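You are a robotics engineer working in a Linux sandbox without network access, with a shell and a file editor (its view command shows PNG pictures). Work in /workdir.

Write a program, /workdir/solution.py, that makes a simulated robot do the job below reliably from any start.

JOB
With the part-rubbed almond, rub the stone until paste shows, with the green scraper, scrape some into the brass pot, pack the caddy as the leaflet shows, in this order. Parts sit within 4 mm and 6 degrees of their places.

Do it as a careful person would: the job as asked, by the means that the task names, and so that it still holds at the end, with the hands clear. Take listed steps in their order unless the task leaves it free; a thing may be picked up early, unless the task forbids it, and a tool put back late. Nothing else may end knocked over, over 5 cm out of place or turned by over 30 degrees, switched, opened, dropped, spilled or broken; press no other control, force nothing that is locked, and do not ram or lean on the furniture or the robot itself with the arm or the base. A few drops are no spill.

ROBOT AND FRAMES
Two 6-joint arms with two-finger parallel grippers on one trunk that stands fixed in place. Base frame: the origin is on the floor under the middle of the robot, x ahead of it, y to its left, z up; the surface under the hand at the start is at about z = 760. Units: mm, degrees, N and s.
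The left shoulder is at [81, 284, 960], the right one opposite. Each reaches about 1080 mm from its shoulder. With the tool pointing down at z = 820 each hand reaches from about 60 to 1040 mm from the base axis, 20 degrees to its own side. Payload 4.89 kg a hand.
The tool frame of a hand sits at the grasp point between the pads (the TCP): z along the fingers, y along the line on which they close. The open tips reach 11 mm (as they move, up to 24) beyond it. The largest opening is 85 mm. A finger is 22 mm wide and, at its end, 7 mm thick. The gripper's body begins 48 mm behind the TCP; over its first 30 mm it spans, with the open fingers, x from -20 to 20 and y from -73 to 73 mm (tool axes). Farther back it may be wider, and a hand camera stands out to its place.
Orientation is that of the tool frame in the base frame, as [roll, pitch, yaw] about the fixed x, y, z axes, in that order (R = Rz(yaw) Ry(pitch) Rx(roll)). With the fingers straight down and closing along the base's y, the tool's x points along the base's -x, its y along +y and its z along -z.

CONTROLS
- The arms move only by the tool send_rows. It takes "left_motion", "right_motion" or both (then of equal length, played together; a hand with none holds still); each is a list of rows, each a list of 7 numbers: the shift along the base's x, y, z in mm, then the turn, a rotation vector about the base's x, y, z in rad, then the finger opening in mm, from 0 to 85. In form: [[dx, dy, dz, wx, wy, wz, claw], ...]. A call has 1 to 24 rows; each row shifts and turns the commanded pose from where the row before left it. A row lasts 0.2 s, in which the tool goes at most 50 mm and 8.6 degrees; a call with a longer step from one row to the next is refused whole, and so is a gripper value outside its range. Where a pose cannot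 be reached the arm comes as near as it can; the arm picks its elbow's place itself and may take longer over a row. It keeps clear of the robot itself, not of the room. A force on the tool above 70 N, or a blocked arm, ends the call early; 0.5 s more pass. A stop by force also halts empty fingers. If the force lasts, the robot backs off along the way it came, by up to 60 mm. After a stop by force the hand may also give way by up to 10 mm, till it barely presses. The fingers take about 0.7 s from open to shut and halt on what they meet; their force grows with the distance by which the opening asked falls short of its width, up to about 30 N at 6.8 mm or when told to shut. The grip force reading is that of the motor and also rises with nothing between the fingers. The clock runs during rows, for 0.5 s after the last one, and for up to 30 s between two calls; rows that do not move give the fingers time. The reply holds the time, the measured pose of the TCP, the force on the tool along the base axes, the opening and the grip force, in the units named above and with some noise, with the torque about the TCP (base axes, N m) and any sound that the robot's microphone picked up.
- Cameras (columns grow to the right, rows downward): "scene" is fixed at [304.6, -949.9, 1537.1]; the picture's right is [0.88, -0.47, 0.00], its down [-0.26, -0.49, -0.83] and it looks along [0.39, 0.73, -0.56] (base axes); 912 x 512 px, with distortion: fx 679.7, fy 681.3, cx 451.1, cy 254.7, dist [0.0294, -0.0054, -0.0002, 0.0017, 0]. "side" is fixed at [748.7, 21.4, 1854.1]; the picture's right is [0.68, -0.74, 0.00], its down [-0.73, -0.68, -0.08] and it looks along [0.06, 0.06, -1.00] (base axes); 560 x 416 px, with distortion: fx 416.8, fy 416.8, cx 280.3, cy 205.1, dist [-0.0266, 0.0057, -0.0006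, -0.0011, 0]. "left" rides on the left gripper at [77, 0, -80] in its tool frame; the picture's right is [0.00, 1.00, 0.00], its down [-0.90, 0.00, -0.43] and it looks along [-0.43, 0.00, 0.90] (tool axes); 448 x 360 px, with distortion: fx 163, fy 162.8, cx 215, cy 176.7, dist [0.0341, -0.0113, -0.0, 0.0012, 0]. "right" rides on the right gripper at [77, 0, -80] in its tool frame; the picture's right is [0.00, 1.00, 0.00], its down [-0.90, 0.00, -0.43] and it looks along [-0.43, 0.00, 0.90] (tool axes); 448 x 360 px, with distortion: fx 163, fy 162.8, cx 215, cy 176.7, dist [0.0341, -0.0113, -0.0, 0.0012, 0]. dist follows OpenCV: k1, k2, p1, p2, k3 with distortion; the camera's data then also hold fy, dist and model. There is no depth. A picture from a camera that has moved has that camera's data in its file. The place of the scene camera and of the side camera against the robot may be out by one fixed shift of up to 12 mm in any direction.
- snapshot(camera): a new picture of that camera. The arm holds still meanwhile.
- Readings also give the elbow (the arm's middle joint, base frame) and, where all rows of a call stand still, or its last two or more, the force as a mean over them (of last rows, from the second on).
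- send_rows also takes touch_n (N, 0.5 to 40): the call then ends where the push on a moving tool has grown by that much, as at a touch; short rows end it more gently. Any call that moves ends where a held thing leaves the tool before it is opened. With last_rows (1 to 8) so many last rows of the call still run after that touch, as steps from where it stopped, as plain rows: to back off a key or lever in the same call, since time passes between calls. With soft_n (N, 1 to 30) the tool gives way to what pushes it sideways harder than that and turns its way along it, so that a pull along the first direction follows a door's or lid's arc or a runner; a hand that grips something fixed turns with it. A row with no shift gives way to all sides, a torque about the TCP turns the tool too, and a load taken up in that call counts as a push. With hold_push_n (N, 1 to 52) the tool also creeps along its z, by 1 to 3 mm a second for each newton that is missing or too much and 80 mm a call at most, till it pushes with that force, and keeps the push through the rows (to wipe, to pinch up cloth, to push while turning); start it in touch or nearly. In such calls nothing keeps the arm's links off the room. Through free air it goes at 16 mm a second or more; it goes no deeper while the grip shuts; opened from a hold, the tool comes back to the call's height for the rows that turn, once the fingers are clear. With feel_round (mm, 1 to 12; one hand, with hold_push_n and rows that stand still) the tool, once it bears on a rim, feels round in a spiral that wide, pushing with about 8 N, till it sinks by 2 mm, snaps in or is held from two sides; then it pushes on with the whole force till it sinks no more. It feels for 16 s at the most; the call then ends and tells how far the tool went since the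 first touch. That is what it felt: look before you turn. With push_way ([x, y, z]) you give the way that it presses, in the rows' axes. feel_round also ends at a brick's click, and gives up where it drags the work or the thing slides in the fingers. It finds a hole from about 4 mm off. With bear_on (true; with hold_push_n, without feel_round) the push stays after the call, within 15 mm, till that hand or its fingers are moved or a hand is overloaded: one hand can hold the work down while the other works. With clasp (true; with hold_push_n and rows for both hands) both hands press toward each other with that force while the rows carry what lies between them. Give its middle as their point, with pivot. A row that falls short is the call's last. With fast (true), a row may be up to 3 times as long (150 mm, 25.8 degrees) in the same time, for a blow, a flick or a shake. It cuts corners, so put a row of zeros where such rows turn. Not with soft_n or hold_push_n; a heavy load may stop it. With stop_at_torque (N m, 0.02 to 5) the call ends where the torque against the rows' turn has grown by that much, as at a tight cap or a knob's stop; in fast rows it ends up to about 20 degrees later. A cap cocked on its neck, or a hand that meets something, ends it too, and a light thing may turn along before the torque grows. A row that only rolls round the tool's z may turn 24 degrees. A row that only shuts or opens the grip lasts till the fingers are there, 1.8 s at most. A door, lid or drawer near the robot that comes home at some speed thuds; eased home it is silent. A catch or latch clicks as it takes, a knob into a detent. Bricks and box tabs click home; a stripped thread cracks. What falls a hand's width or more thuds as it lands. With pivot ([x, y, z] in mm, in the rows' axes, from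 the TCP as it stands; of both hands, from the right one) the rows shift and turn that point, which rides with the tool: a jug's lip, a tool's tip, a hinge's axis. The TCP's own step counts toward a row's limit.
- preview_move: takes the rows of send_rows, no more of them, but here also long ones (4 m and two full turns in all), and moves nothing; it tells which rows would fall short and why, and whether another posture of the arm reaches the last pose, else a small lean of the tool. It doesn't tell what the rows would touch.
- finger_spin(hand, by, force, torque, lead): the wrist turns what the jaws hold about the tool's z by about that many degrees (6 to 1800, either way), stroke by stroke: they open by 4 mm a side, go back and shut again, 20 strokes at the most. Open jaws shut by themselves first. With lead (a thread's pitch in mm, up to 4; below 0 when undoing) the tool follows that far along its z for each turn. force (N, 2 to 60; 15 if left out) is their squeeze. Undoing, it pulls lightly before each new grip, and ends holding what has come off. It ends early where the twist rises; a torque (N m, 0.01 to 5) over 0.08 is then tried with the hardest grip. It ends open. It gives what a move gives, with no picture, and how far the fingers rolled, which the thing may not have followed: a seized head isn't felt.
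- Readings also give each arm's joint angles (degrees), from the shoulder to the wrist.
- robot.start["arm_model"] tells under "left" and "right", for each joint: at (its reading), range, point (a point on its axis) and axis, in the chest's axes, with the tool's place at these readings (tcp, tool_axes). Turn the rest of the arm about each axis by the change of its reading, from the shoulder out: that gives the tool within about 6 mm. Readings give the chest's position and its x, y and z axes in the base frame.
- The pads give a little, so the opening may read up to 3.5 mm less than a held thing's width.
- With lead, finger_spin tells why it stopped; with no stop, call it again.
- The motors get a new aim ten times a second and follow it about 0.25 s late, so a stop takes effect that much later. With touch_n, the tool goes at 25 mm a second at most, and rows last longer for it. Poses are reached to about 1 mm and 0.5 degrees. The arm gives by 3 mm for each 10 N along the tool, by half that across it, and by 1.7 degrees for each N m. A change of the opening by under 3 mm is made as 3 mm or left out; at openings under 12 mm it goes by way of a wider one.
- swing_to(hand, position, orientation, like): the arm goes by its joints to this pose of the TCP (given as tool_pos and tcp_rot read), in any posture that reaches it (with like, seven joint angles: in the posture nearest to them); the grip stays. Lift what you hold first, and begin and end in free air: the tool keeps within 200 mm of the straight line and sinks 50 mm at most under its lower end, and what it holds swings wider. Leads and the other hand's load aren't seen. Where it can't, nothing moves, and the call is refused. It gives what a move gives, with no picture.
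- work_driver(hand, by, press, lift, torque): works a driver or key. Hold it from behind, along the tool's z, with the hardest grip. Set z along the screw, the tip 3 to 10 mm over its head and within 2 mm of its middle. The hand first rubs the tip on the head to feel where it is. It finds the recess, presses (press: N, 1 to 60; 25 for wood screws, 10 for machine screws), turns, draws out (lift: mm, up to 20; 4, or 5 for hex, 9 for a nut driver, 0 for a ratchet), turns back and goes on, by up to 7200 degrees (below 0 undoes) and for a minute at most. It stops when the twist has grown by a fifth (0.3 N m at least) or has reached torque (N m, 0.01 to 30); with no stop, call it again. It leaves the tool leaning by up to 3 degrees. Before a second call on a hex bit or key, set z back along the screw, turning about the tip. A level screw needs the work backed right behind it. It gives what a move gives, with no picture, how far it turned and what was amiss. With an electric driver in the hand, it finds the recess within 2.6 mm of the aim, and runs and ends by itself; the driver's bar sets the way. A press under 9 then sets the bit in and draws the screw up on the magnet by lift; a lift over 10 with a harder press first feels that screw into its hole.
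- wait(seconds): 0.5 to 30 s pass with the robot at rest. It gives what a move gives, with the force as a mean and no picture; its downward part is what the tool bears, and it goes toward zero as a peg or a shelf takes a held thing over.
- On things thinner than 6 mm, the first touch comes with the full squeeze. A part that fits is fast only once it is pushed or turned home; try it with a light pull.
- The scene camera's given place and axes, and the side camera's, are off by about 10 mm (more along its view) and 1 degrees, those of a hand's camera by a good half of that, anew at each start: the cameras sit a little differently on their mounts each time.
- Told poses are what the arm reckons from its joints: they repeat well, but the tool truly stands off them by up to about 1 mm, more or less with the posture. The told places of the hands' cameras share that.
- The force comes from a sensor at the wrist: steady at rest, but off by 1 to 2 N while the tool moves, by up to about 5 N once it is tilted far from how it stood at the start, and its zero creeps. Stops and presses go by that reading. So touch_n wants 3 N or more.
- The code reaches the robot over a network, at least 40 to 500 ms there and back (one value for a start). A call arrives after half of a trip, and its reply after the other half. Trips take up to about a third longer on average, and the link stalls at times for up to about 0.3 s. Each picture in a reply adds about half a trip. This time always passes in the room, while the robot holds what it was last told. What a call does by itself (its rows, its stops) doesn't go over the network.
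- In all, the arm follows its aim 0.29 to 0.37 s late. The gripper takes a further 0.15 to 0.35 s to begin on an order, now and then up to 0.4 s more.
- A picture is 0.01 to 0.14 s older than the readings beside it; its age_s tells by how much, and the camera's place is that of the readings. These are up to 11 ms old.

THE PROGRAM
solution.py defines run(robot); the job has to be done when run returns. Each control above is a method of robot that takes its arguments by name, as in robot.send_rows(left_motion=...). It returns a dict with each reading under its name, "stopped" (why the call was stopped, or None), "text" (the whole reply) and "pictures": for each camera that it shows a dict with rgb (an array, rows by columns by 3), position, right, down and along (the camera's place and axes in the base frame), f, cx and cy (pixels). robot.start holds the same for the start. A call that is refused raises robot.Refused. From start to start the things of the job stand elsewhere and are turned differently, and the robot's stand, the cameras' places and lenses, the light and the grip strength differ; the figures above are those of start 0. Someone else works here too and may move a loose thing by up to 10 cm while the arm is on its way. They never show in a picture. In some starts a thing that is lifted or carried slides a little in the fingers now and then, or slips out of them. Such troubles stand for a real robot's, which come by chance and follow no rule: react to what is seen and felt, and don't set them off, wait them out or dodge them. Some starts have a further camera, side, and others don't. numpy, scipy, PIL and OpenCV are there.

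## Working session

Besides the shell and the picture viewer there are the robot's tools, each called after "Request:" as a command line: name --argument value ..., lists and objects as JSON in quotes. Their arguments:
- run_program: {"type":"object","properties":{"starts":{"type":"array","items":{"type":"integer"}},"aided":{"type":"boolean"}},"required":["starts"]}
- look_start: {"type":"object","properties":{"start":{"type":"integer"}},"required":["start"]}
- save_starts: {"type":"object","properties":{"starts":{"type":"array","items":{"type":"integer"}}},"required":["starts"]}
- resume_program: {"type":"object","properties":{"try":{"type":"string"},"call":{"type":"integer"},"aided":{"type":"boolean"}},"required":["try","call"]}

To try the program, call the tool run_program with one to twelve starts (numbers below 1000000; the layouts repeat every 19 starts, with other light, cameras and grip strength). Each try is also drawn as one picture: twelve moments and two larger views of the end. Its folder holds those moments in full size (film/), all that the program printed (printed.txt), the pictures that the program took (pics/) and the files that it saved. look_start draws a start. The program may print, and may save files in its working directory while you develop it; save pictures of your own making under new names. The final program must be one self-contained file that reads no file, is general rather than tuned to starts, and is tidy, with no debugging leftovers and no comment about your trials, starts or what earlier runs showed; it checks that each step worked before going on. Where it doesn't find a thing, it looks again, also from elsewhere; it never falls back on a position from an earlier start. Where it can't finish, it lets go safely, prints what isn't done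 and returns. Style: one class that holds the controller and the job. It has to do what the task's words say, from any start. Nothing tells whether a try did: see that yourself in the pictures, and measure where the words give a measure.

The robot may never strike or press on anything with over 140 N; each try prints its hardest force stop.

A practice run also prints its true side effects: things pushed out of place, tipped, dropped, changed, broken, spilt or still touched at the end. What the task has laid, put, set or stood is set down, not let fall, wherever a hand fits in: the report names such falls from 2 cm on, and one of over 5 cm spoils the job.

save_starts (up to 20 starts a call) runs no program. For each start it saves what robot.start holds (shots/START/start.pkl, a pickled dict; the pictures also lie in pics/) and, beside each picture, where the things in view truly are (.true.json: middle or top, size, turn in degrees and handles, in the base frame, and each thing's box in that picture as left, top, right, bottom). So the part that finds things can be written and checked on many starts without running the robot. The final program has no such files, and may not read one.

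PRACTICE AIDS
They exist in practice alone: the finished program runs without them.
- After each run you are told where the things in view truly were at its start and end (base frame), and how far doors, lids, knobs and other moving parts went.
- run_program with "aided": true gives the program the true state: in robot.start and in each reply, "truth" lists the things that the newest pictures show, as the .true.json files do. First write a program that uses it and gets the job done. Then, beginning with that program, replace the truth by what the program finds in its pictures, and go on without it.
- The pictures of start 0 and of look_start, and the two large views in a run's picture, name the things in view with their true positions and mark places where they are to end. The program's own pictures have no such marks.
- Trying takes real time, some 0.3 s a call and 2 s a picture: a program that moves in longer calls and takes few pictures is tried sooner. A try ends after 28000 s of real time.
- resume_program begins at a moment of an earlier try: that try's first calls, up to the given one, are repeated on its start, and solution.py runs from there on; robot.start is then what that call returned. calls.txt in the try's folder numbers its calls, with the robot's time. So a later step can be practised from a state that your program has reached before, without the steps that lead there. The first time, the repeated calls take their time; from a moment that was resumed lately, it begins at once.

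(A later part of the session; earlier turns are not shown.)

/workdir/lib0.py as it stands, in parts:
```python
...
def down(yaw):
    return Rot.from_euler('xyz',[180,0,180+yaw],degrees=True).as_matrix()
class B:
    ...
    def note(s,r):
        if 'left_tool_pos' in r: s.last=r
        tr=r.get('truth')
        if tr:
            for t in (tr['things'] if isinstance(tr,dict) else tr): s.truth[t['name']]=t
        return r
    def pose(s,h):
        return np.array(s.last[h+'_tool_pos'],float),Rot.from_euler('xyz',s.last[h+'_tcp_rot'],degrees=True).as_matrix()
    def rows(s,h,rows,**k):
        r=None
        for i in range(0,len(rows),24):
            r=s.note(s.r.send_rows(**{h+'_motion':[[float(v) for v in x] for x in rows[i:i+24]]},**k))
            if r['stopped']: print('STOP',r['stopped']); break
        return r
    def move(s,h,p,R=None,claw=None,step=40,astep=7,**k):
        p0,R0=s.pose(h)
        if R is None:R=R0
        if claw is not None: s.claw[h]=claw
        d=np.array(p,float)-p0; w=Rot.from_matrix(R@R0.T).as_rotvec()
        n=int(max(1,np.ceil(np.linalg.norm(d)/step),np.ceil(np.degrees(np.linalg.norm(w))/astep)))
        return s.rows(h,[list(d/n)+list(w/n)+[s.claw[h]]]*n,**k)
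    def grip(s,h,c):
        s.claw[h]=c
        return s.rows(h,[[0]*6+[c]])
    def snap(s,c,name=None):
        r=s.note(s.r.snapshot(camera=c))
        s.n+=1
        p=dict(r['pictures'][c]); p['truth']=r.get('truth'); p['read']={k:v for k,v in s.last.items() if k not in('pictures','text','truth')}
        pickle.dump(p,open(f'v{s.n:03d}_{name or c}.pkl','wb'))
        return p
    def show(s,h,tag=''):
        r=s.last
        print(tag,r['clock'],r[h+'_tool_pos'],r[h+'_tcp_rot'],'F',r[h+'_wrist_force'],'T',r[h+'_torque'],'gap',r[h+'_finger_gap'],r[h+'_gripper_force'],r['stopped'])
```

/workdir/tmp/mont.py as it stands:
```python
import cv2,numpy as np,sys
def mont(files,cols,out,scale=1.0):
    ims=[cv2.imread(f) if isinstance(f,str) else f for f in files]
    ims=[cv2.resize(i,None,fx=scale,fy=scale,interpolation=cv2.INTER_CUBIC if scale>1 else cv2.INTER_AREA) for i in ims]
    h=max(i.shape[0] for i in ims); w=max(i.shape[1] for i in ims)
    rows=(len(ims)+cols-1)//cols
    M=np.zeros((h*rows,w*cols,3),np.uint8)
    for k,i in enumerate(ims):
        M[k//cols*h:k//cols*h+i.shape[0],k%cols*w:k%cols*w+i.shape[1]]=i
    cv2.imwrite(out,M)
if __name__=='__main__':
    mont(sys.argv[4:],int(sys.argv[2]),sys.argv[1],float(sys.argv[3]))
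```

```bash
cd /workdir; ls runs/003_start0 runs/003_start0/pics | tr '\n' ' '; cat > tmp/vm.py <<'E'
import sys,pickle,cv2,glob
sys.path.insert(0,'/workdir/tmp')
from mont import mont
out,cols,sc=sys.argv[1],int(sys.argv[2]),float(sys.argv[3])
mont([pickle.load(open(f,'rb'))['rgb'][...,::-1] for f in sys.argv[4:]],cols,out,sc)
E
python3 tmp/vm.py tmp/a.png 2 2 runs/003_start0/v00[1-6]*.pkl; python3 tmp/vm.py tmp/b.png 2 2 runs/003_start0/v00[789]*.pkl runs/003_start0/v01[012]*.pkl;  python3 tmp/vm.py tmp/c.png 2 2 runs/003_start0/v01[35]*.pkl
```

```text
runs/003_start0: calls.txt film film.png pics printed.txt solution.py v001_scraper.pkl v002_scraper2.pkl v003_turm.pkl v004_caddy.pkl v005_caddy2.pkl v006_caddy3.pkl v007_stone.pkl v008_stone2.pkl v009_stone3.pkl v010_pot.pkl v011_lid.pkl v012_spat.pkl v013_caddy4.pkl v014_leaf.pkl v015_leaf2.pkl  runs/003_start0/pics: 000_left.json 000_left.png 000_right.json 000_right.png 000_scene.json 000_scene.png 000_side.json 000_side.png 002_left.json 002_left.png 005_left.json 005_left.png 007_left.json 007_left.png 010_left.json 010_left.png 012_left.json 012_left.png 014_left.json 014_left.png 017_left.json 017_left.png 019_left.json 019_left.png 021_left.json 021_left.png 025_right.json 025_right.png 027_right.json 027_right.png 030_right.json 030_right.png 032_right.json 032_right.png 037_right.json 037_right.png 039_right.json 039_right.png 
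```

View /workdir/tmp/a.png

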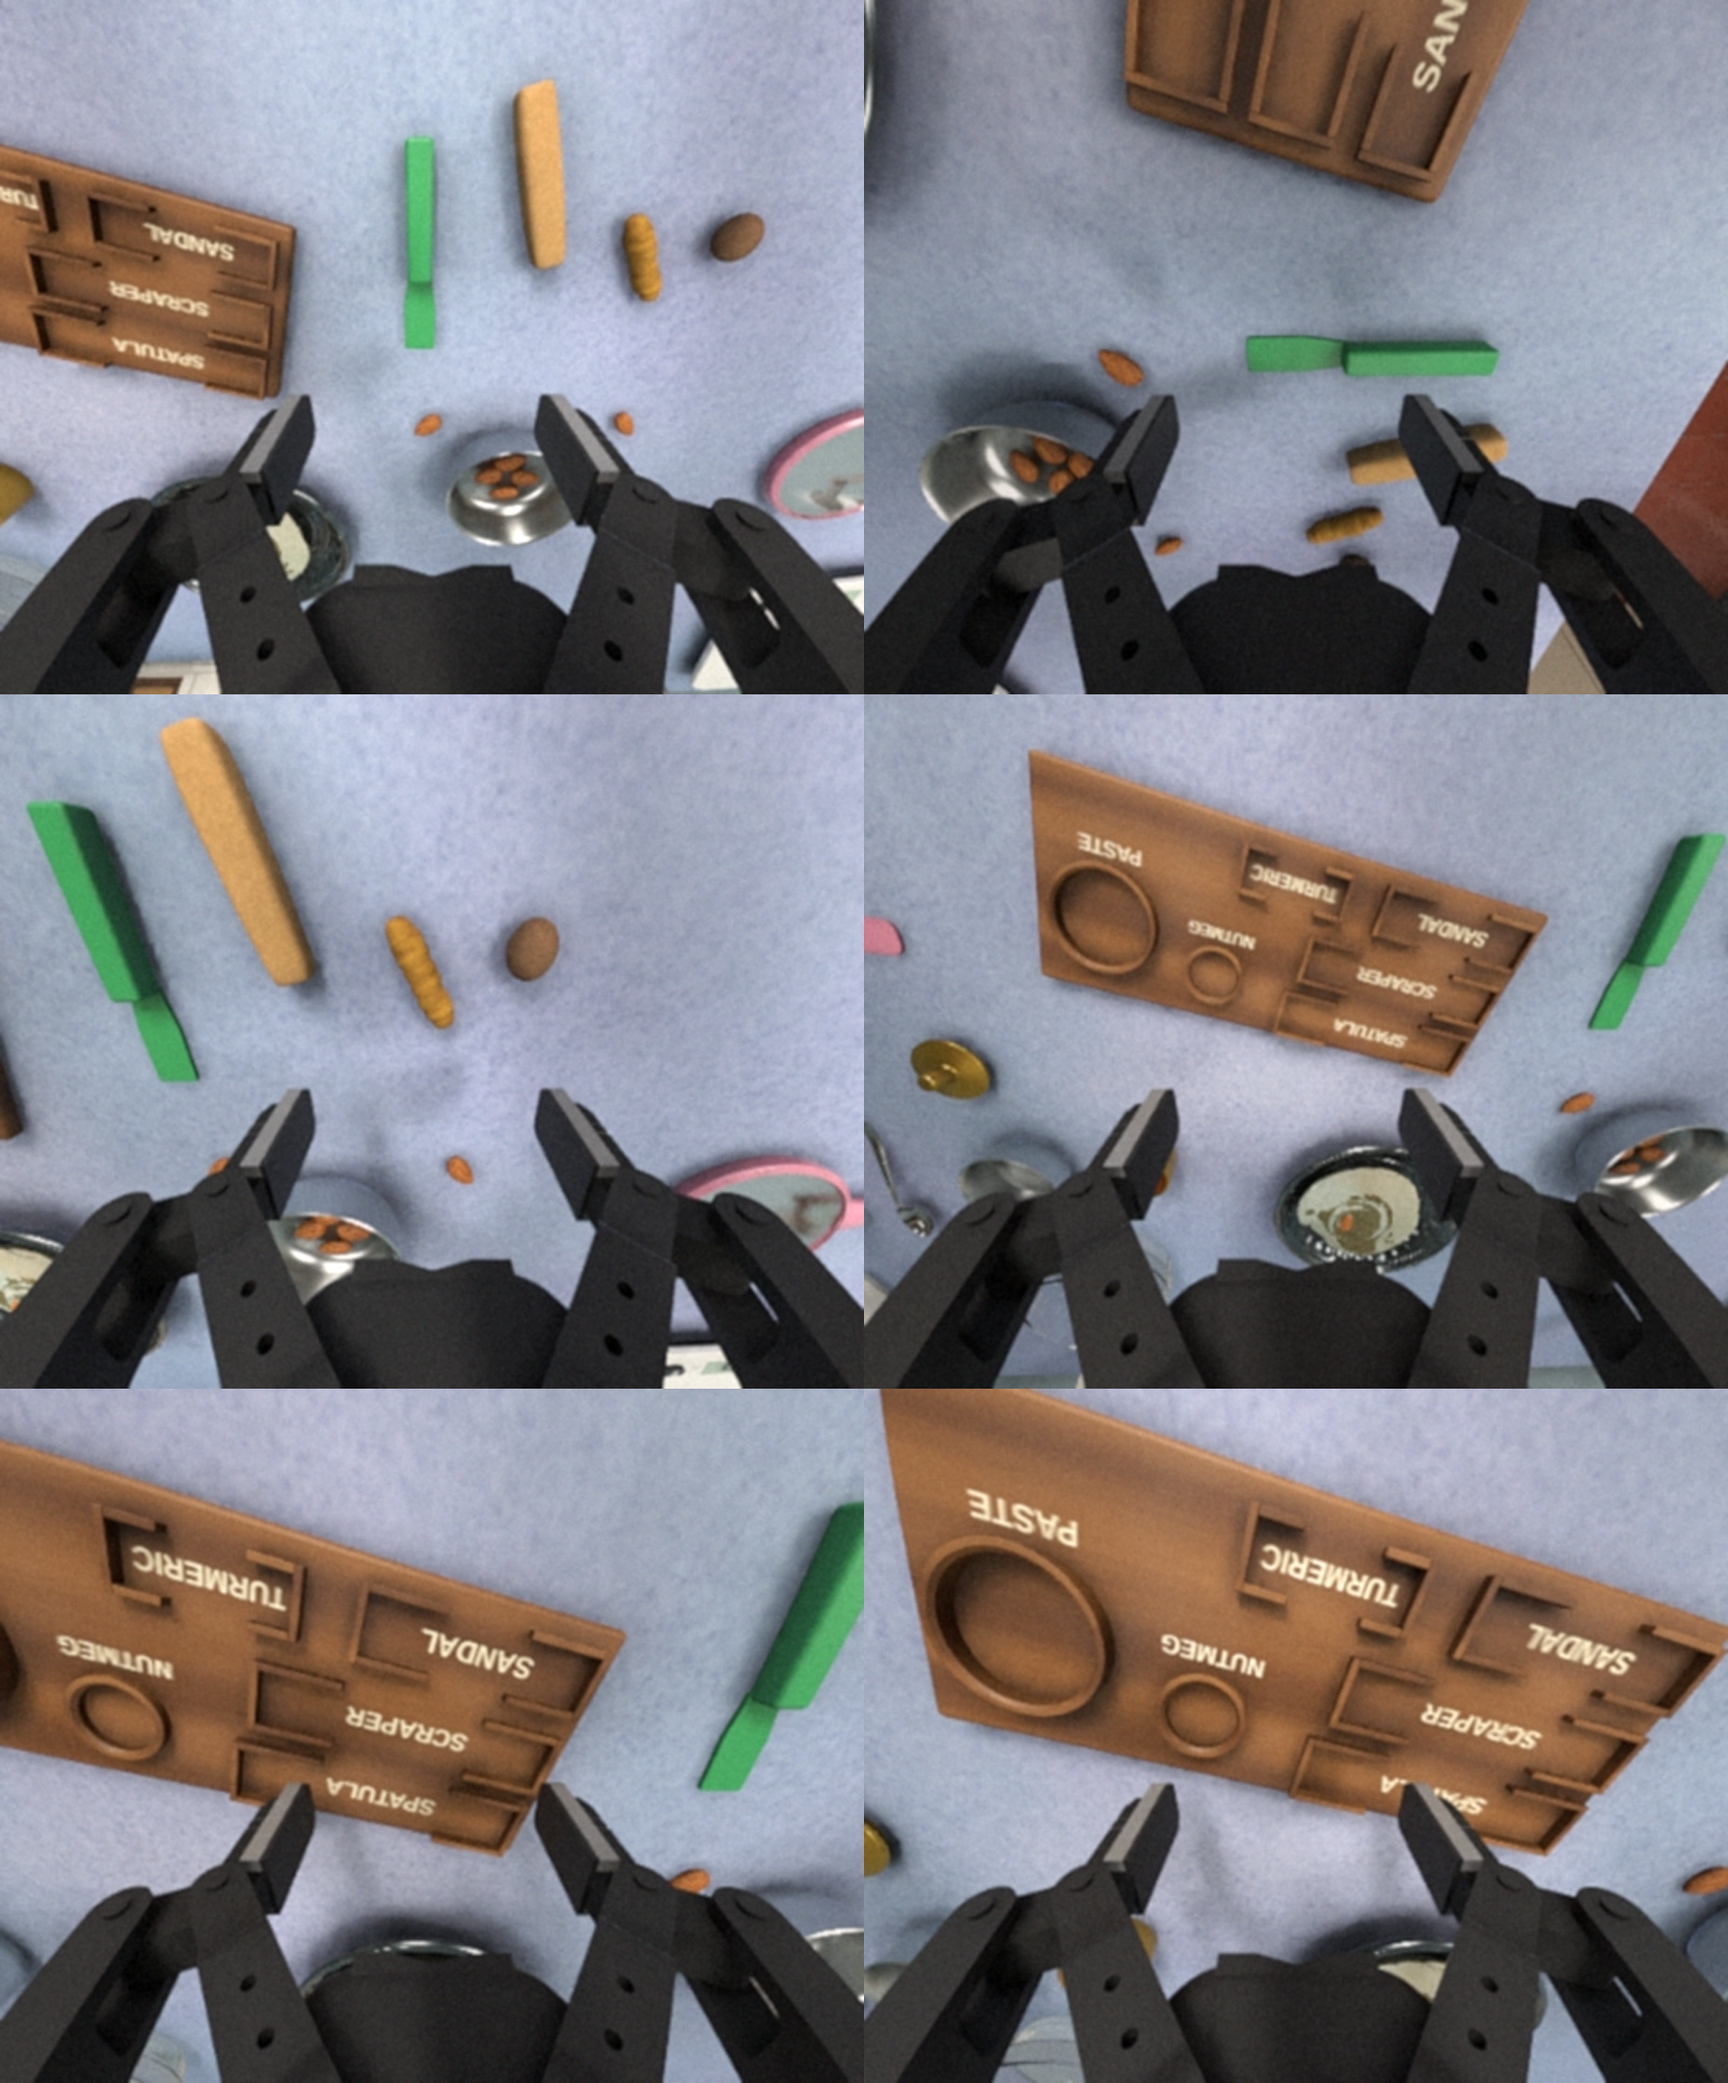

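View /workdir/tmp/b.png

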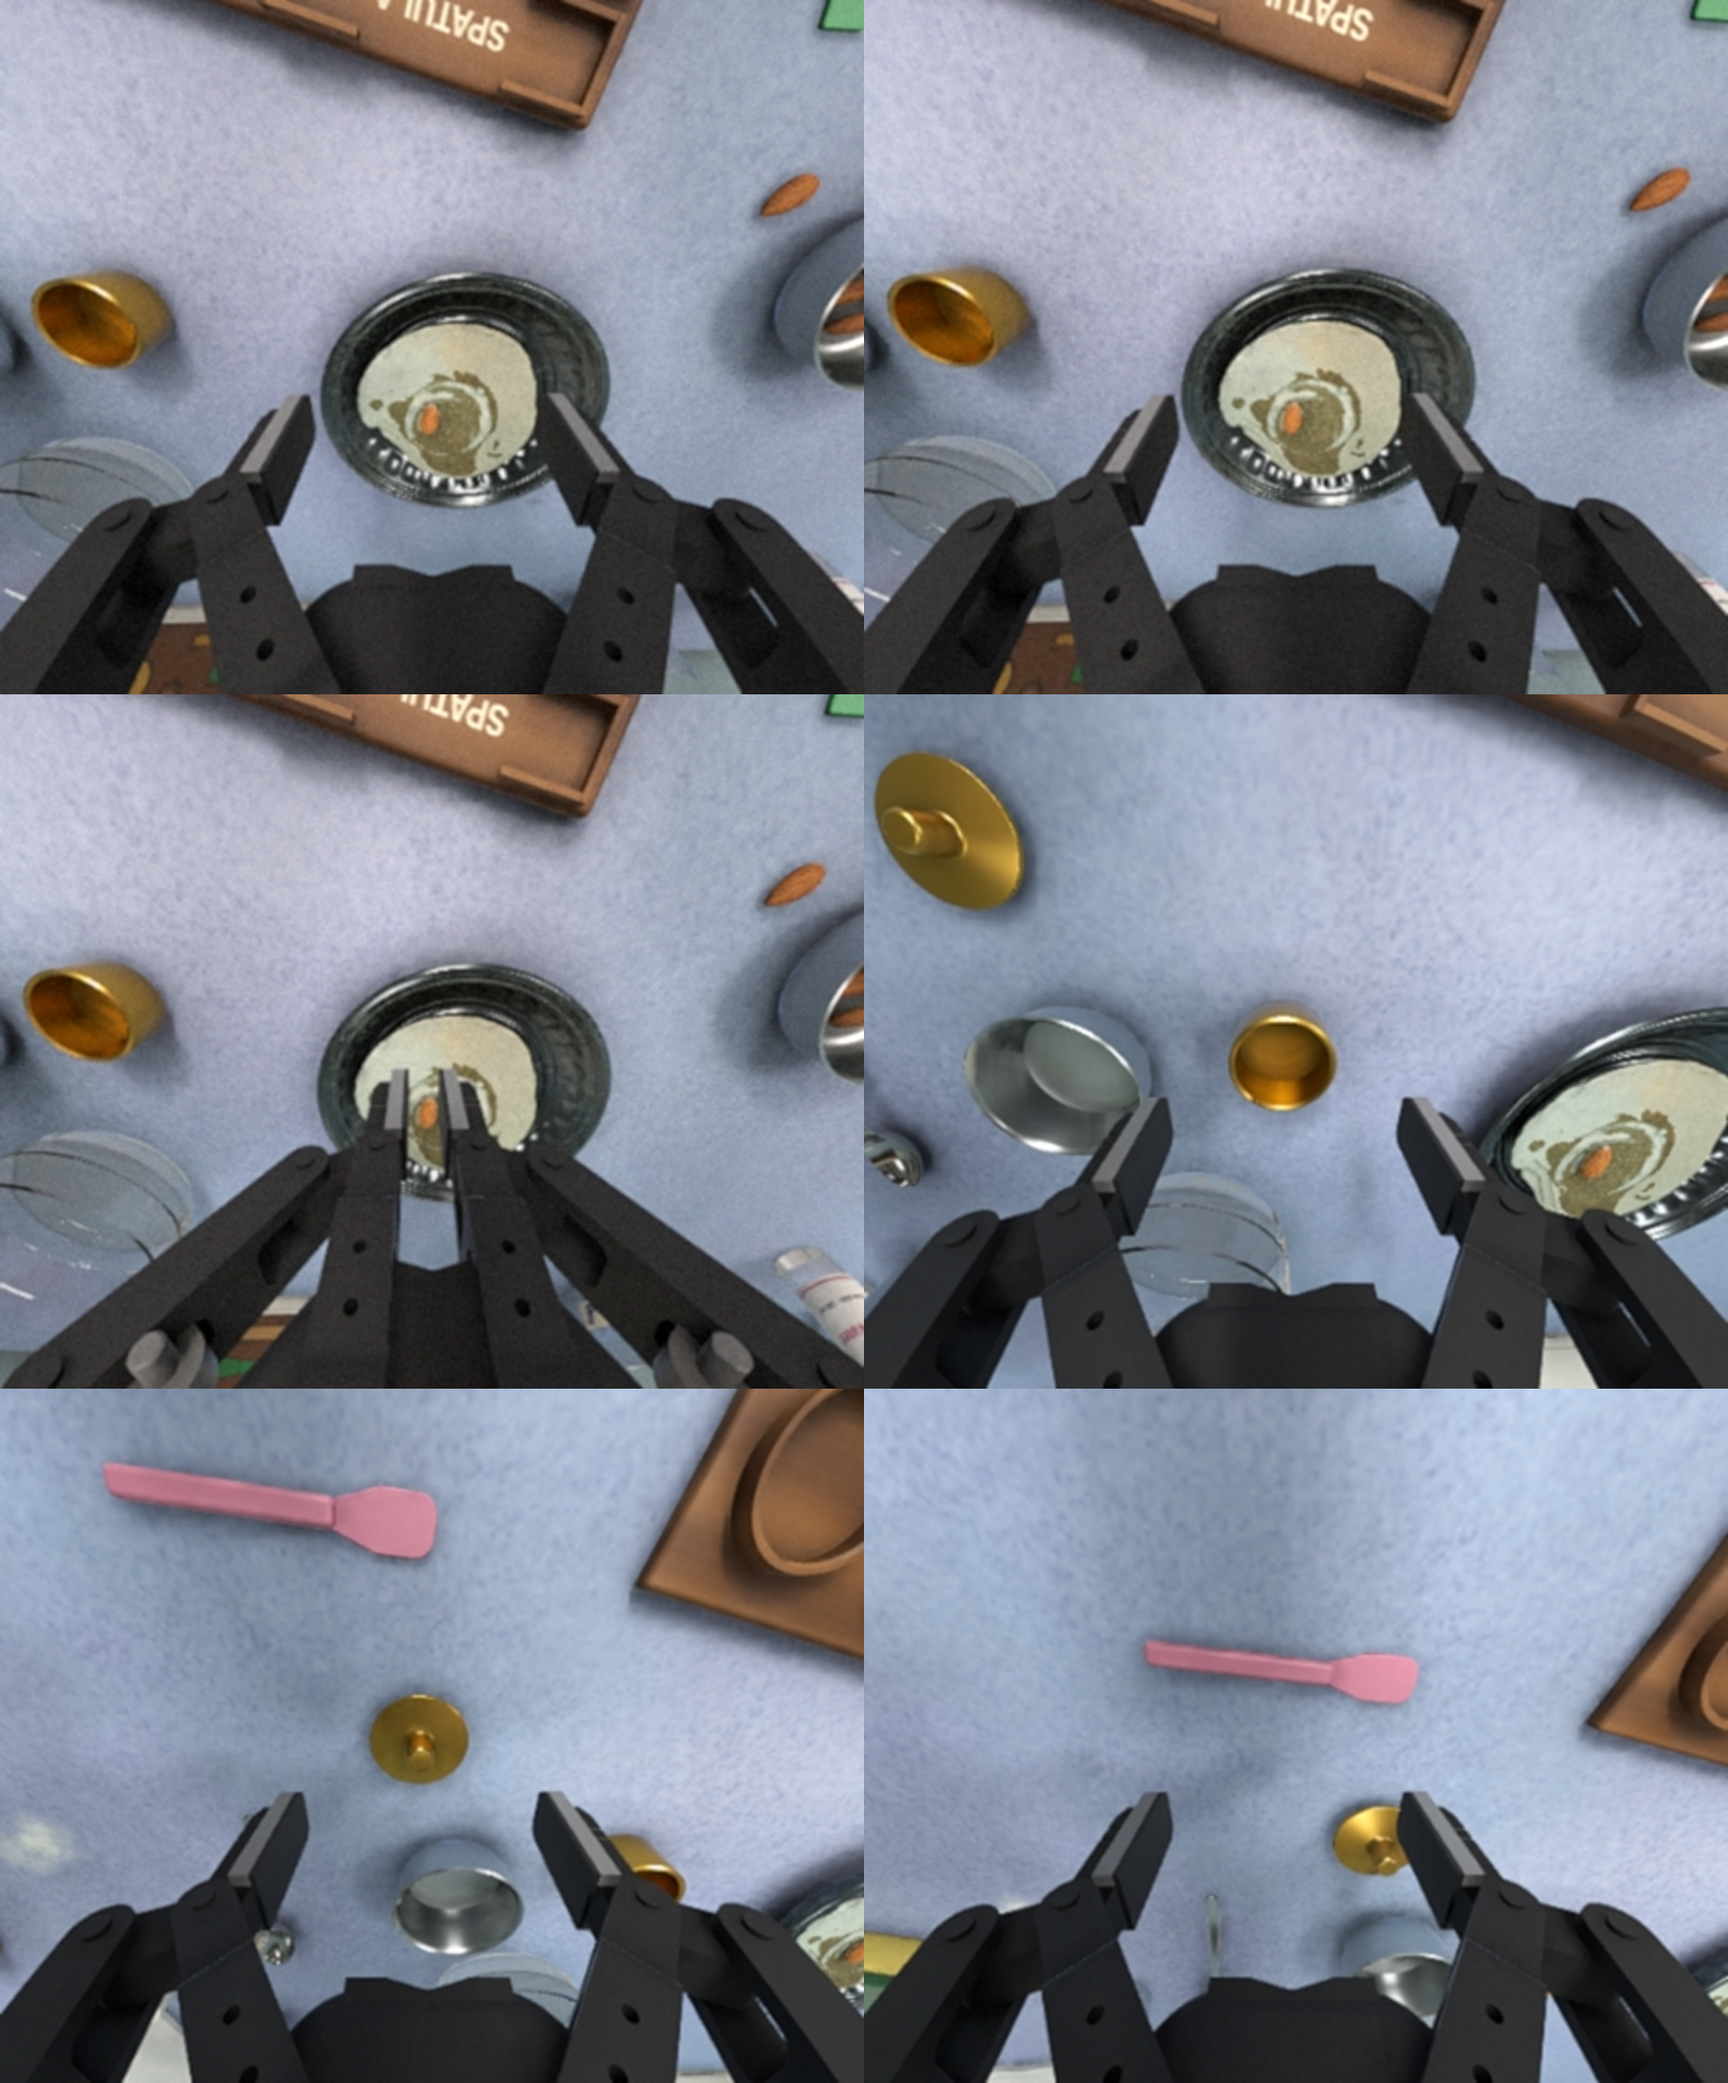

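View /workdir/tmp/c.png

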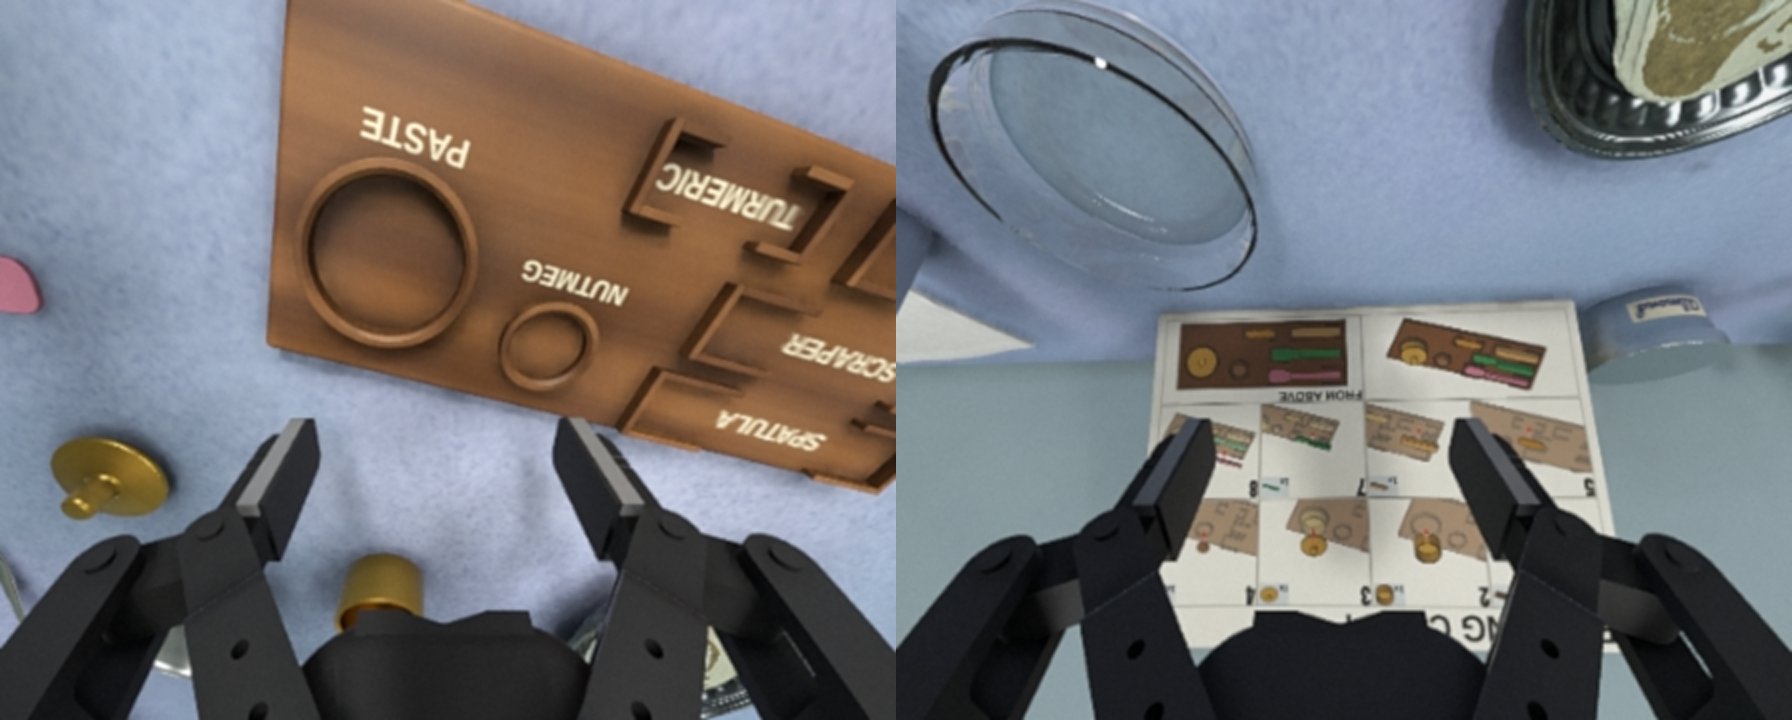

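```bash
cd /workdir; python3 -c "
import pickle
for n in ['v007_stone','v008_stone2']:
    p=pickle.load(open(f'runs/003_start0/{n}.pkl','rb')); r=p['read']; print(r['left_tool_pos'],r['left_tcp_rot'],r['left_joint angles'],r['stopped']); print(r.keys())
print(p['truth'])
"
cat > exp2.py <<'E'
def run(robot):
    b=B(robot); T=b.truth; h='right'
    a=np.array(T['part-rubbed almond']['centre']); st=np.array(T['rubbing stone']['centre'])
    yaw=(T['part-rubbed almond']['yaw']+90)%180-90
    R=down(yaw)
    b.move(h,[a[0]+20,a[1],820],R,60); b.snap(h,'before')
    b.move(h,[st[0],st[1]+20,815],R,12); b.grip(h,12)
    r=b.move(h,[st[0],st[1]+20,790],R,touch_n=3,step=2); print(r['text'])
    b.note(robot.wait(seconds=0.5)); b.show(h,'touch')
    z=b.pose(h)[0][2]
    b.move(h,[st[0],st[1]+20,815],R,24)
    b.move(h,[a[0],a[1],815],R,24)
    b.move(h,[a[0],a[1],z+2.0],R,24); b.show(h,'at')
    b.snap(h,'pre')
    r=b.grip(h,0); b.show(h,'grip')
    b.snap(h,'grip'); print(T['part-rubbed almond'])
    b.move(h,[a[0],a[1],z+15]); b.show(h,'lift'); b.snap(h,'lift'); print(T['part-rubbed almond'])
    r=b.move(h,[st[0],st[1],z+6]); 
    r=b.move(h,[st[0],st[1],z-5],touch_n=4,step=1); b.show(h,'touch')
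    for k in range(8):
        n=8; rad=15
        ang=np.arange(25)*2*np.pi/n
        P=np.c_[rad*np.cos(ang),rad*np.sin(ang)]
        if k==0: b.rows(h,[[rad/2,0,0,0,0,0,0]]*2,hold_push_n=6)
        r=b.rows(h,[list(d)+[0,0,0,0,0] for d in np.diff(P,axis=0)],hold_push_n=6)
        b.show(h,f'rub{k}')
        if k==0: print(r['text'])
        b.snap(h,f'rub{k}'); print(T['part-rubbed almond'],T['rubbing stone'],list(T))
    p=b.pose(h)[0]
    b.move(h,p+[50,0,25]); b.snap(h,'after'); b.snap('scene'); b.snap('side')
    print(b.truth)
E
cat lib0.py exp2.py > solution.py
```

```text
[904.0, 64.3, 854.2] [180.0, 0.1, 180.0] [14.4, 79.8, 0.0, 1.3, 81.2, 90.0, 14.4] None
dict_keys(['stopped', 'clock', 'left_tool_pos', 'left_tcp_rot', 'left_wrist_force', 'left_torque', 'left_finger_gap', 'left_gripper_force', 'left_joint angles', 'left_elbow', 'left hand out of reach, approached as far as the arm can', 'right_tool_pos', 'right_tcp_rot', 'right_wrist_force', 'right_torque', 'right_finger_gap', 'right_gripper_force', 'right_joint angles', 'right_elbow', "left joints allow a turn about the tool's z of", 'chest position', 'chest axes'])
[906.2, 65.6, 851.9] [-179.9, 0.3, -180.0] [14.3, 80.1, 0.0, 1.1, 81.5, 90.0, 14.3] None
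dict_keys(['stopped', 'clock', 'left_tool_pos', 'left_tcp_rot', 'left_wrist_force', 'left_torque', 'left_finger_gap', 'left_gripper_force', 'left_joint angles', 'left_elbow', 'left hand out of reach, approached as far as the arm can', 'right_tool_pos', 'right_tcp_rot', 'right_wrist_force', 'right_torque', 'right_finger_gap', 'right_gripper_force', 'right_joint angles', 'right_elbow', "left joints allow a turn about the tool's z of", 'chest position', 'chest axes'])
[{'name': 'part-rubbed almond', 'centre': [961.0, 70.0, 779.0], 'size': [24.0, 12.0, 7.0], 'yaw': 171.0, 'tilt': 0, 'foot_top_z': [775.0, 783.0]}, {'name': 'rubbing stone', 'centre': [958.0, 85.0, 769.0], 'size': [111.0, 122.0, 13.0], 'yaw': -67.0, 'tilt': 0, 'foot_top_z': [763.0, 775.0]}, {'name': 'green scraper', 'centre': [708.0, 241.0, 767.0], 'size': [120.0, 20.0, 14.0], 'yaw': 0.0, 'tilt': 0, 'foot_top_z': [760.0, 774.0]}, {'name': 'brass pot', 'centre': [893.0, -111.0, 773.0], 'size': [52.0, 52.0, 26.0], 'yaw': -72.0, 'tilt': 0, 'foot_top_z': [760.0, 786.0]}, {'name': 'teak caddy', 'centre': [707.0, 11.0, 769.0], 'size': [300.0, 120.0, 19.0], 'yaw': -106.0, 'tilt': 0, 'foot_top_z': [760.0, 779.0]}, {'name': 'face-pack spatula', 'centre': [695.0, -299.0, 764.0], 'size': [126.0, 23.0, 8.0], 'yaw': 83.0, 'tilt': 0, 'foot_top_z': [760.0, 768.0]}, {'name': 'sandalwood stick', 'centre': [670.0, 304.0, 768.0], 'size': [85.0, 19.0, 17.0], 'yaw': 15.0, 'tilt': 0, 'foot_top_z': [760.0, 777.0]}, {'name': 'turmeric root', 'centre': [709.0, 370.0, 767.0], 'size': [54.0, 15.0, 13.0], 'yaw': 26.0, 'tilt': 0, 'foot_top_z': [760.0, 773.0]}, {'name': 'nutmeg', 'centre': [697.0, 415.0, 769.0], 'size': [26.0, 20.0, 17.0], 'yaw': -7.0, 'tilt': 0, 'foot_top_z': [760.0, 777.0]}, {'name': 'pot lid', 'centre': [798.0, -243.0, 773.0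], 'size': [53.0, 53.0, 26.0], 'yaw': -61.0, 'tilt': 0, 'foot_top_z': [760.0, 786.0]}, {'name': 'fluted steel plate', 'centre': [955.0, 91.0, 771.0], 'size': [181.0, 181.0, 22.0], 'yaw': -67.0, 'tilt': 0, 'foot_top_z': [760.0, 782.0]}, {'name': 'almond', 'centre': [833.0, 247.0, 764.0], 'size': [25.0, 14.0, 8.0], 'yaw': -47.0, 'tilt': 14, 'foot_top_z': [758.0, 770.0]}, {'name': 'almond', 'centre': [881.0, 296.0, 768.0], 'size': [23.0, 13.0, 8.0], 'yaw': -67.0, 'tilt': 15, 'foot_top_z': [762.0, 774.0]}, {'name': 'wide steel bowl', 'centre': [881.0, 310.0, 776.0], 'size': [100.0, 100.0, 32.0], 'yaw': -87.0, 'tilt': 0, 'foot_top_z': [760.0, 792.0]}, {'name': 'almond', 'centre': [901.0, 311.0, 768.0], 'size': [25.0, 14.0, 8.0], 'yaw': -82.0, 'tilt': 15, 'foot_top_z': [762.0, 773.0]}, {'name': 'almond', 'centre': [865.0, 313.0, 768.0], 'size': [26.0, 13.0, 9.0], 'yaw': 108.0, 'tilt': 17, 'foot_top_z': [762.0, 774.0]}]
```

Request:
run_program --starts '[17]' --aided true

```text
start 17: the program ran to its end; ended at 83 s after 37 calls; force stops 0; side effects: none; picture: runs/004_start17/film.png
truly, at the start (base frame, mm): part-rubbed almond middle [789.0, -202.0, 779.0], turned 149.0 degrees; rubbing stone middle [791.0, -188.0, 769.0], turned -89.0 degrees; green scraper middle [529.0, -42.0, 767.0], turned 14.0 degrees; brass pot middle [690.0, -403.0, 773.0], turned -92.0 degrees; teak caddy middle [582.0, -246.0, 769.0], turned -97.0 degrees; face-pack spatula middle [504.0, -569.0, 764.0], turned -110.0 degrees; sandalwood stick middle [592.0, 52.0, 768.0], turned 8.0 degrees; turmeric root middle [601.0, 101.0, 767.0], turned -5.0 degrees; nutmeg middle [579.0, 169.0, 769.0], turned -4.0 degrees; pot lid middle [584.0, -474.0, 773.0], turned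 -89.0 degrees; almond middle [713.0, 121.0, 764.0], turned 26.0 degrees; small steel bowl middle [720.0, -497.0, 775.0], turned -94.0 degrees; almond middle [737.0, 36.0, 768.0], turned 101.0 degrees; almond middle [699.0, -26.0, 764.0], turned -54.0 degrees; wide steel bowl middle [753.0, 32.0, 776.0], turned -94.0 degrees; almond middle [757.0, 47.0, 768.0], turned 76.0 degrees
truly, at the end (base frame, mm): part-rubbed almond middle [763.0, -208.0, 779.0], turned 98.0 degrees; rubbing stone middle [807.0, -183.0, 769.0], turned -98.0 degrees; green scraper middle [529.0, -42.0, 767.0], turned 14.0 degrees; brass pot middle [690.0, -403.0, 773.0], turned -92.0 degrees; teak caddy middle [582.0, -246.0, 769.0], turned -97.0 degrees; face-pack spatula middle [504.0, -569.0, 764.0], turned -110.0 degrees; sandalwood stick middle [592.0, 52.0, 768.0], turned 8.0 degrees; turmeric root middle [601.0, 101.0, 767.0], turned -5.0 degrees; nutmeg middle [579.0, 169.0, 769.0], turned -4.0 degrees; pot lid middle [584.0, -474.0, 773.0], turned -89.0 degrees; fluted steel plate middle [794.0, -182.0, 771.0], turned -86.0 degrees; almond middle [699.0, -26.0, 764.0], turned -54.0 degrees; almond middle [752.0, 18.0, 768.0], turned -74.0 degrees; almond middle [773.0, 30.0, 768.0], turned -89.0 degrees; wide steel bowl middle [753.0, 32.0, 776.0], turned -94.0 degrees; almond middle [737.0, 36.0, 768.0], turned 101.0 degrees
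_top_z': [762.0, 775.0]} ['part-rubbed almond', 'rubbing stone', 'green scraper', 'brass pot', 'teak caddy', 'face-pack spatula', 'sandalwood stick', 'turmeric root', 'nutmeg', 'pot lid', 'almond', 'small steel bowl', 'wide steel bowl', 'fluted steel plate']
{'part-rubbed almond': {'name': 'part-rubbed almond', 'centre': [763.0, -208.0, 779.0], 'size': [24.0, 12.0, 7.0], 'yaw': 98.0, 'tilt': 163, 'foot_top_z': [773.0, 784.0]}, 'rubbing stone': {'name': 'rubbing stone', 'centre': [807.0, -183.0, 769.0], 'size': [111.0, 122.0, 13.0], 'yaw': -98.0, 'tilt': 0, 'foot_top_z': [763.0, 775.0]}, 'green scraper': {'name': 'green scraper', 'centre': [529.0, -42.0, 767.0], 'size': [120.0, 20.0, 14.0], 'yaw': 14.0, 'tilt': 0, 'foot_top_z': [760.0, 774.0]}, 'brass pot': {'name': 'brass pot', 'centre': [690.0, -403.0, 773.0], 'size': [52.0, 52.0, 26.0], 'yaw': -92.0, 'tilt': 0, 'foot_top_z': [760.0, 786.0]}, 'teak caddy': {'name': 'teak caddy', 'centre': [582.0, -246.0, 769.0], 'size': [300.0, 120.0, 19.0], 'yaw': -97.0, 'tilt': 0, 'foot_top_z': [760.0, 779.0]}, 'face-pack spatula': {'name': 'face-pack spatula', 'centre': [504.0, -569.0, 764.0], 'size': [126.0, 23.0, 8.0], 'yaw': -110.0, 'tilt': 0, 'foot_top_z': [760.0, 768.0]}, 'sandalwood stick': {'name': 'sandalwood stick', 'centre': [592.0, 52.0, 768.0], 'size': [85.0, 19.0, 17.0], 'yaw': 8.0, 'tilt': 0, 'foot_top_z': [760.0, 777.0]}, 'turmeric root': {'name': 'turmeric root', 'centre': [601.0, 101.0, 767.0], 'size': [54.0, 15.0, 13.0], 'yaw': -5.0, 'tilt': 0, 'foot_top_z': [760.0, 773.0]}, 'nutmeg': {'name': 'nutmeg', 'centre': [579.0, 169.0, 769.0], 'size': [26.0, 20.0, 17.0], 'yaw': -4.0, 'tilt': 0, 'foot_top_z': [760.0, 777.0]}, 'pot lid': {'name': 'pot lid', 'centre': [584.0, -474.0, 773.0], 'size': [53.0, 53.0, 26.0], 'yaw':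 -89.0, 'tilt': 0, 'foot_top_z': [760.0, 786.0]}, 'almond': {'name': 'almond', 'centre': [737.0, 36.0, 768.0], 'size': [26.0, 13.0, 9.0], 'yaw': 101.0, 'tilt': 17, 'foot_top_z': [762.0, 774.0]}, 'small steel bowl': {'name': 'small steel bowl', 'centre': [720.0, -497.0, 775.0], 'size': [80.0, 80.0, 31.0], 'yaw': -94.0, 'tilt': 0, 'foot_top_z': [760.0, 791.0]}, 'wide steel bowl': {'name': 'wide steel bowl', 'centre': [753.0, 32.0, 776.0], 'size': [100.0, 100.0, 32.0], 'yaw': -94.0, 'tilt': 0, 'foot_top_z': [760.0, 792.0]}, 'fluted steel plate': {'name': 'fluted steel plate', 'centre': [794.0, -182.0, 771.0], 'size': [181.0, 181.0, 22.0], 'yaw': -86.0, 'tilt': 0, 'foot_top_z': [760.0, 782.0]}}
```

```bash
cd /workdir; grep -v '^left\|^chest' runs/004_start17/printed.txt | cut -c1-300 | head -60; cat > tmp/vc.py <<'E'
import sys,pickle,cv2,glob
sys.path.insert(0,'/workdir/tmp')
from mont import mont
out,cols,sc=sys.argv[1],int(sys.argv[2]),float(sys.argv[3])
x0,y0,x1,y1=map(int,sys.argv[4].split(','))
mont([pickle.load(open(f,'rb'))['rgb'][y0:y1,x0:x1,::-1] for f in sys.argv[5:]],cols,out,sc)
E
python3 tmp/vc.py tmp/a.png 4 2 115,110,315,290 runs/004_start17/v00[1-9]*.pkl runs/004_start17/v01[023]*.pkl
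```

```text
STOP stopped in row 11 (right hand): the force on the tool changed by as much as was asked; the commanded pose now lies on the row's line, as far along as the tool got
clock: 10.4
right_tool_pos: [791.2, -168.4, 799.3]
right_tcp_rot: [179.9, 0.0, 148.9]
right_wrist_force: [0.3, 0.4, 0.8]
right_torque: [-0.06, 0.02, 0.0]
right_finger_gap: 12.1
right_gripper_force: 0.0
right_joint angles: [9.0, 49.2, 0.0, 70.8, 120.1, 90.0, 40.1]
right_elbow: [376.8, -363.0, 1237.1]
right joints allow a turn about the tool's z of: [130.0, -210.0]
stopped in row 11 (right hand): the force on the tool changed by as much as was asked; the commanded pose now lies on the row's line, as far along as the tool got
touch 11.8 [791.2, -168.4, 799.3] [179.9, 0.0, 148.9] F [0.3, 0.2, 0.0] T [-0.03, 0.04, 0.0] gap 12.1 0.1 None
at 16.2 [789.7, -202.1, 802.0] [179.9, 0.0, 148.9] F [0.0, -0.2, 0.3] T [0.04, 0.01, 0.01] gap 24.2 0.1 None
grip 18.6 [789.7, -202.1, 805.8] [179.8, 0.2, 148.9] F [-1.3, 0.1, 7.0] T [-0.05, -0.08, 0.0] gap 0.0 23.4 None
{'name': 'part-rubbed almond', 'centre': [789.0, -201.0, 779.0], 'size': [24.0, 12.0, 7.0], 'yaw': 150.0, 'tilt': 0, 'foot_top_z': [775.0, 782.0]}
STOP stopped in row 1 (right hand): the held thing left the tool; the commanded pose is now the measured one
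lift 20.5 [788.3, -201.6, 810.7] [179.9, 0.0, 148.9] F [-0.4, 0.6, 0.2] T [-0.09, -0.04, 0.0] gap 0.0 27.4 stopped in row 1 (right hand): the held thing left the tool; the commanded pose is now the measured one
{'name': 'part-rubbed almond', 'centre': [789.0, -201.0, 779.0], 'size': [24.0, 12.0, 7.0], 'yaw': 150.0, 'tilt': 0, 'foot_top_z': [775.0, 783.0]}
STOP stopped in row 10 (right hand): the force on the tool changed by as much as was asked; the commanded pose now lies on the row's line, as far along as the tool got
touch 25.5 [790.6, -187.9, 799.6] [179.9, 0.0, 148.9] F [0.0, -0.4, 0.9] T [0.06, -0.04, 0.01] gap 0.0 27.4 stopped in row 10 (right hand): the force on the tool changed by as much as was asked; the commanded pose now lies on the row's line, as far along as the tool got
rub0 32.9 [806.2, -189.8, 799.1] [-179.9, 0.1, 148.9] F [-2.0, -4.2, 7.7] T [-0.03, 0.11, 0.03] gap 0.0 24.2 None
clock: 32.9
right_tool_pos: [806.2, -189.8, 799.1]
right_tcp_rot: [-179.9, 0.1, 148.9]
right_wrist_force: [-2.0, -4.2, 7.7]
right_torque: [-0.03, 0.11, 0.03]
right_finger_gap: 0.0
right_gripper_force: 24.2
right_joint angles: [7.3, 50.3, 0.0, 68.7, 119.0, 90.2, 38.4]
right_elbow: [384.0, -371.9, 1231.0]
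right joints allow a turn about the tool's z of: [130.0, -210.0]
{'name': 'part-rubbed almond', 'centre': [769.0, -215.0, 778.0], 'size': [24.0, 12.0, 7.0], 'yaw': 109.0, 'tilt': 163, 'foot_top_z': [773.0, 784.0]} {'name': 'rubbing stone', 'centre': [805.0, -185.0, 769.0], 'size': [111.0, 122.0, 13.0], 'yaw': -84.0, 'tilt': 0, 'foot_top_z': [762.0, 775.0]} ['part
rub1 39.4 [805.9, -189.8, 799.1] [-179.9, 0.1, 148.9] F [-2.1, -4.8, 7.1] T [0.01, 0.03, 0.02] gap 0.0 24.0 None
{'name': 'part-rubbed almond', 'centre': [769.0, -215.0, 778.0], 'size': [24.0, 12.0, 7.0], 'yaw': 110.0, 'tilt': 163, 'foot_top_z': [773.0, 784.0]} {'name': 'rubbing stone', 'centre': [805.0, -184.0, 769.0], 'size': [111.0, 122.0, 13.0], 'yaw': -83.0, 'tilt': 0, 'foot_top_z': [762.0, 775.0]} ['part
rub2 45.9 [806.2, -189.8, 799.1] [-179.9, 0.1, 148.9] F [-2.6, -4.0, 7.8] T [-0.07, 0.07, 0.02] gap 0.0 23.8 None
{'name': 'part-rubbed almond', 'centre': [769.0, -215.0, 778.0], 'size': [24.0, 12.0, 7.0], 'yaw': 109.0, 'tilt': 163, 'foot_top_z': [773.0, 784.0]} {'name': 'rubbing stone', 'centre': [806.0, -185.0, 769.0], 'size': [111.0, 122.0, 13.0], 'yaw': -84.0, 'tilt': 0, 'foot_top_z': [762.0, 775.0]} ['part
rub3 52.4 [806.0, -189.3, 799.0] [-179.9, 0.0, 148.9] F [-2.4, -3.5, 6.5] T [-0.04, 0.06, 0.04] gap 0.0 27.4 None
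{'name': 'part-rubbed almond', 'centre': [764.0, -210.0, 778.0], 'size': [24.0, 12.0, 7.0], 'yaw': 101.0, 'tilt': 163, 'foot_top_z': [773.0, 784.0]} {'name': 'rubbing stone', 'centre': [807.0, -185.0, 769.0], 'size': [111.0, 122.0, 13.0], 'yaw': -94.0, 'tilt': 0, 'foot_top_z': [762.0, 775.0]} ['part
rub4 58.8 [805.7, -189.1, 799.0] [180.0, 0.1, 148.9] F [-1.4, -2.3, 6.2] T [-0.07, -0.01, 0.01] gap 0.0 23.8 None
{'name': 'part-rubbed almond', 'centre': [759.0, -203.0, 778.0], 'size': [24.0, 12.0, 7.0], 'yaw': 89.0, 'tilt': 163, 'foot_top_z': [773.0, 784.0]} {'name': 'rubbing stone', 'centre': [806.0, -187.0, 769.0], 'size': [111.0, 122.0, 13.0], 'yaw': -107.0, 'tilt': 0, 'foot_top_z': [762.0, 775.0]} ['part
rub5 65.2 [805.3, -189.1, 799.1] [-179.9, 0.0, 148.9] F [-2.8, -3.2, 6.8] T [-0.1, 0.04, 0.04] gap 0.0 24.1 None
{'name': 'part-rubbed almond', 'centre': [763.0, -209.0, 778.0], 'size': [24.0, 12.0, 7.0], 'yaw': 97.0, 'tilt': 163, 'foot_top_z': [773.0, 784.0]} {'name': 'rubbing stone', 'centre': [808.0, -185.0, 769.0], 'size': [111.0, 122.0, 13.0], 'yaw': -98.0, 'tilt': 0, 'foot_top_z': [762.0, 775.0]} ['part-
rub6 71.8 [805.6, -188.9, 799.1] [-179.9, 0.0, 148.9] F [-2.6, -3.7, 6.4] T [-0.07, -0.05, 0.03] gap 0.0 24.1 None
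{'name': 'part-rubbed almond', 'centre': [760.0, -205.0, 778.0], 'size': [24.0, 12.0, 7.0], 'yaw': 94.0, 'tilt': 163, 'foot_top_z': [773.0, 784.0]} {'name': 'rubbing stone', 'centre': [806.0, -185.0, 769.0], 'size': [111.0, 122.0, 13.0], 'yaw': -103.0, 'tilt': 0, 'foot_top_z': [762.0, 775.0]} ['part
rub7 78.3 [805.8, -189.5, 799.1] [-179.9, 0.0, 148.9] F [-2.3, -4.0, 6.2] T [0.03, 0.0, 0.04] gap 0.0 27.5 None
{'name': 'part-rubbed almond', 'centre': [762.0, -208.0, 778.0], 'size': [24.0, 12.0, 7.0], 'yaw': 98.0, 'tilt': 163, 'foot_top_z': [773.0, 784.0]} {'name': 'rubbing stone', 'centre': [807.0, -183.0, 769.0], 'size': [111.0, 122.0, 13.0], 'yaw': -98.0, 'tilt': 0, 'foot_top_z': [762.0, 775.0]} ['part-
{'part-rubbed almond': {'name': 'part-rubbed almond', 'centre': [763.0, -208.0, 779.0], 'size': [24.0, 12.0, 7.0], 'yaw': 98.0, 'tilt': 163, 'foot_top_z': [773.0, 784.0]}, 'rubbing stone': {'name': 'rubbing stone', 'centre': [807.0, -183.0, 769.0], 'size': [111.0, 122.0, 13.0], 'yaw': -98.0, 'tilt':
```

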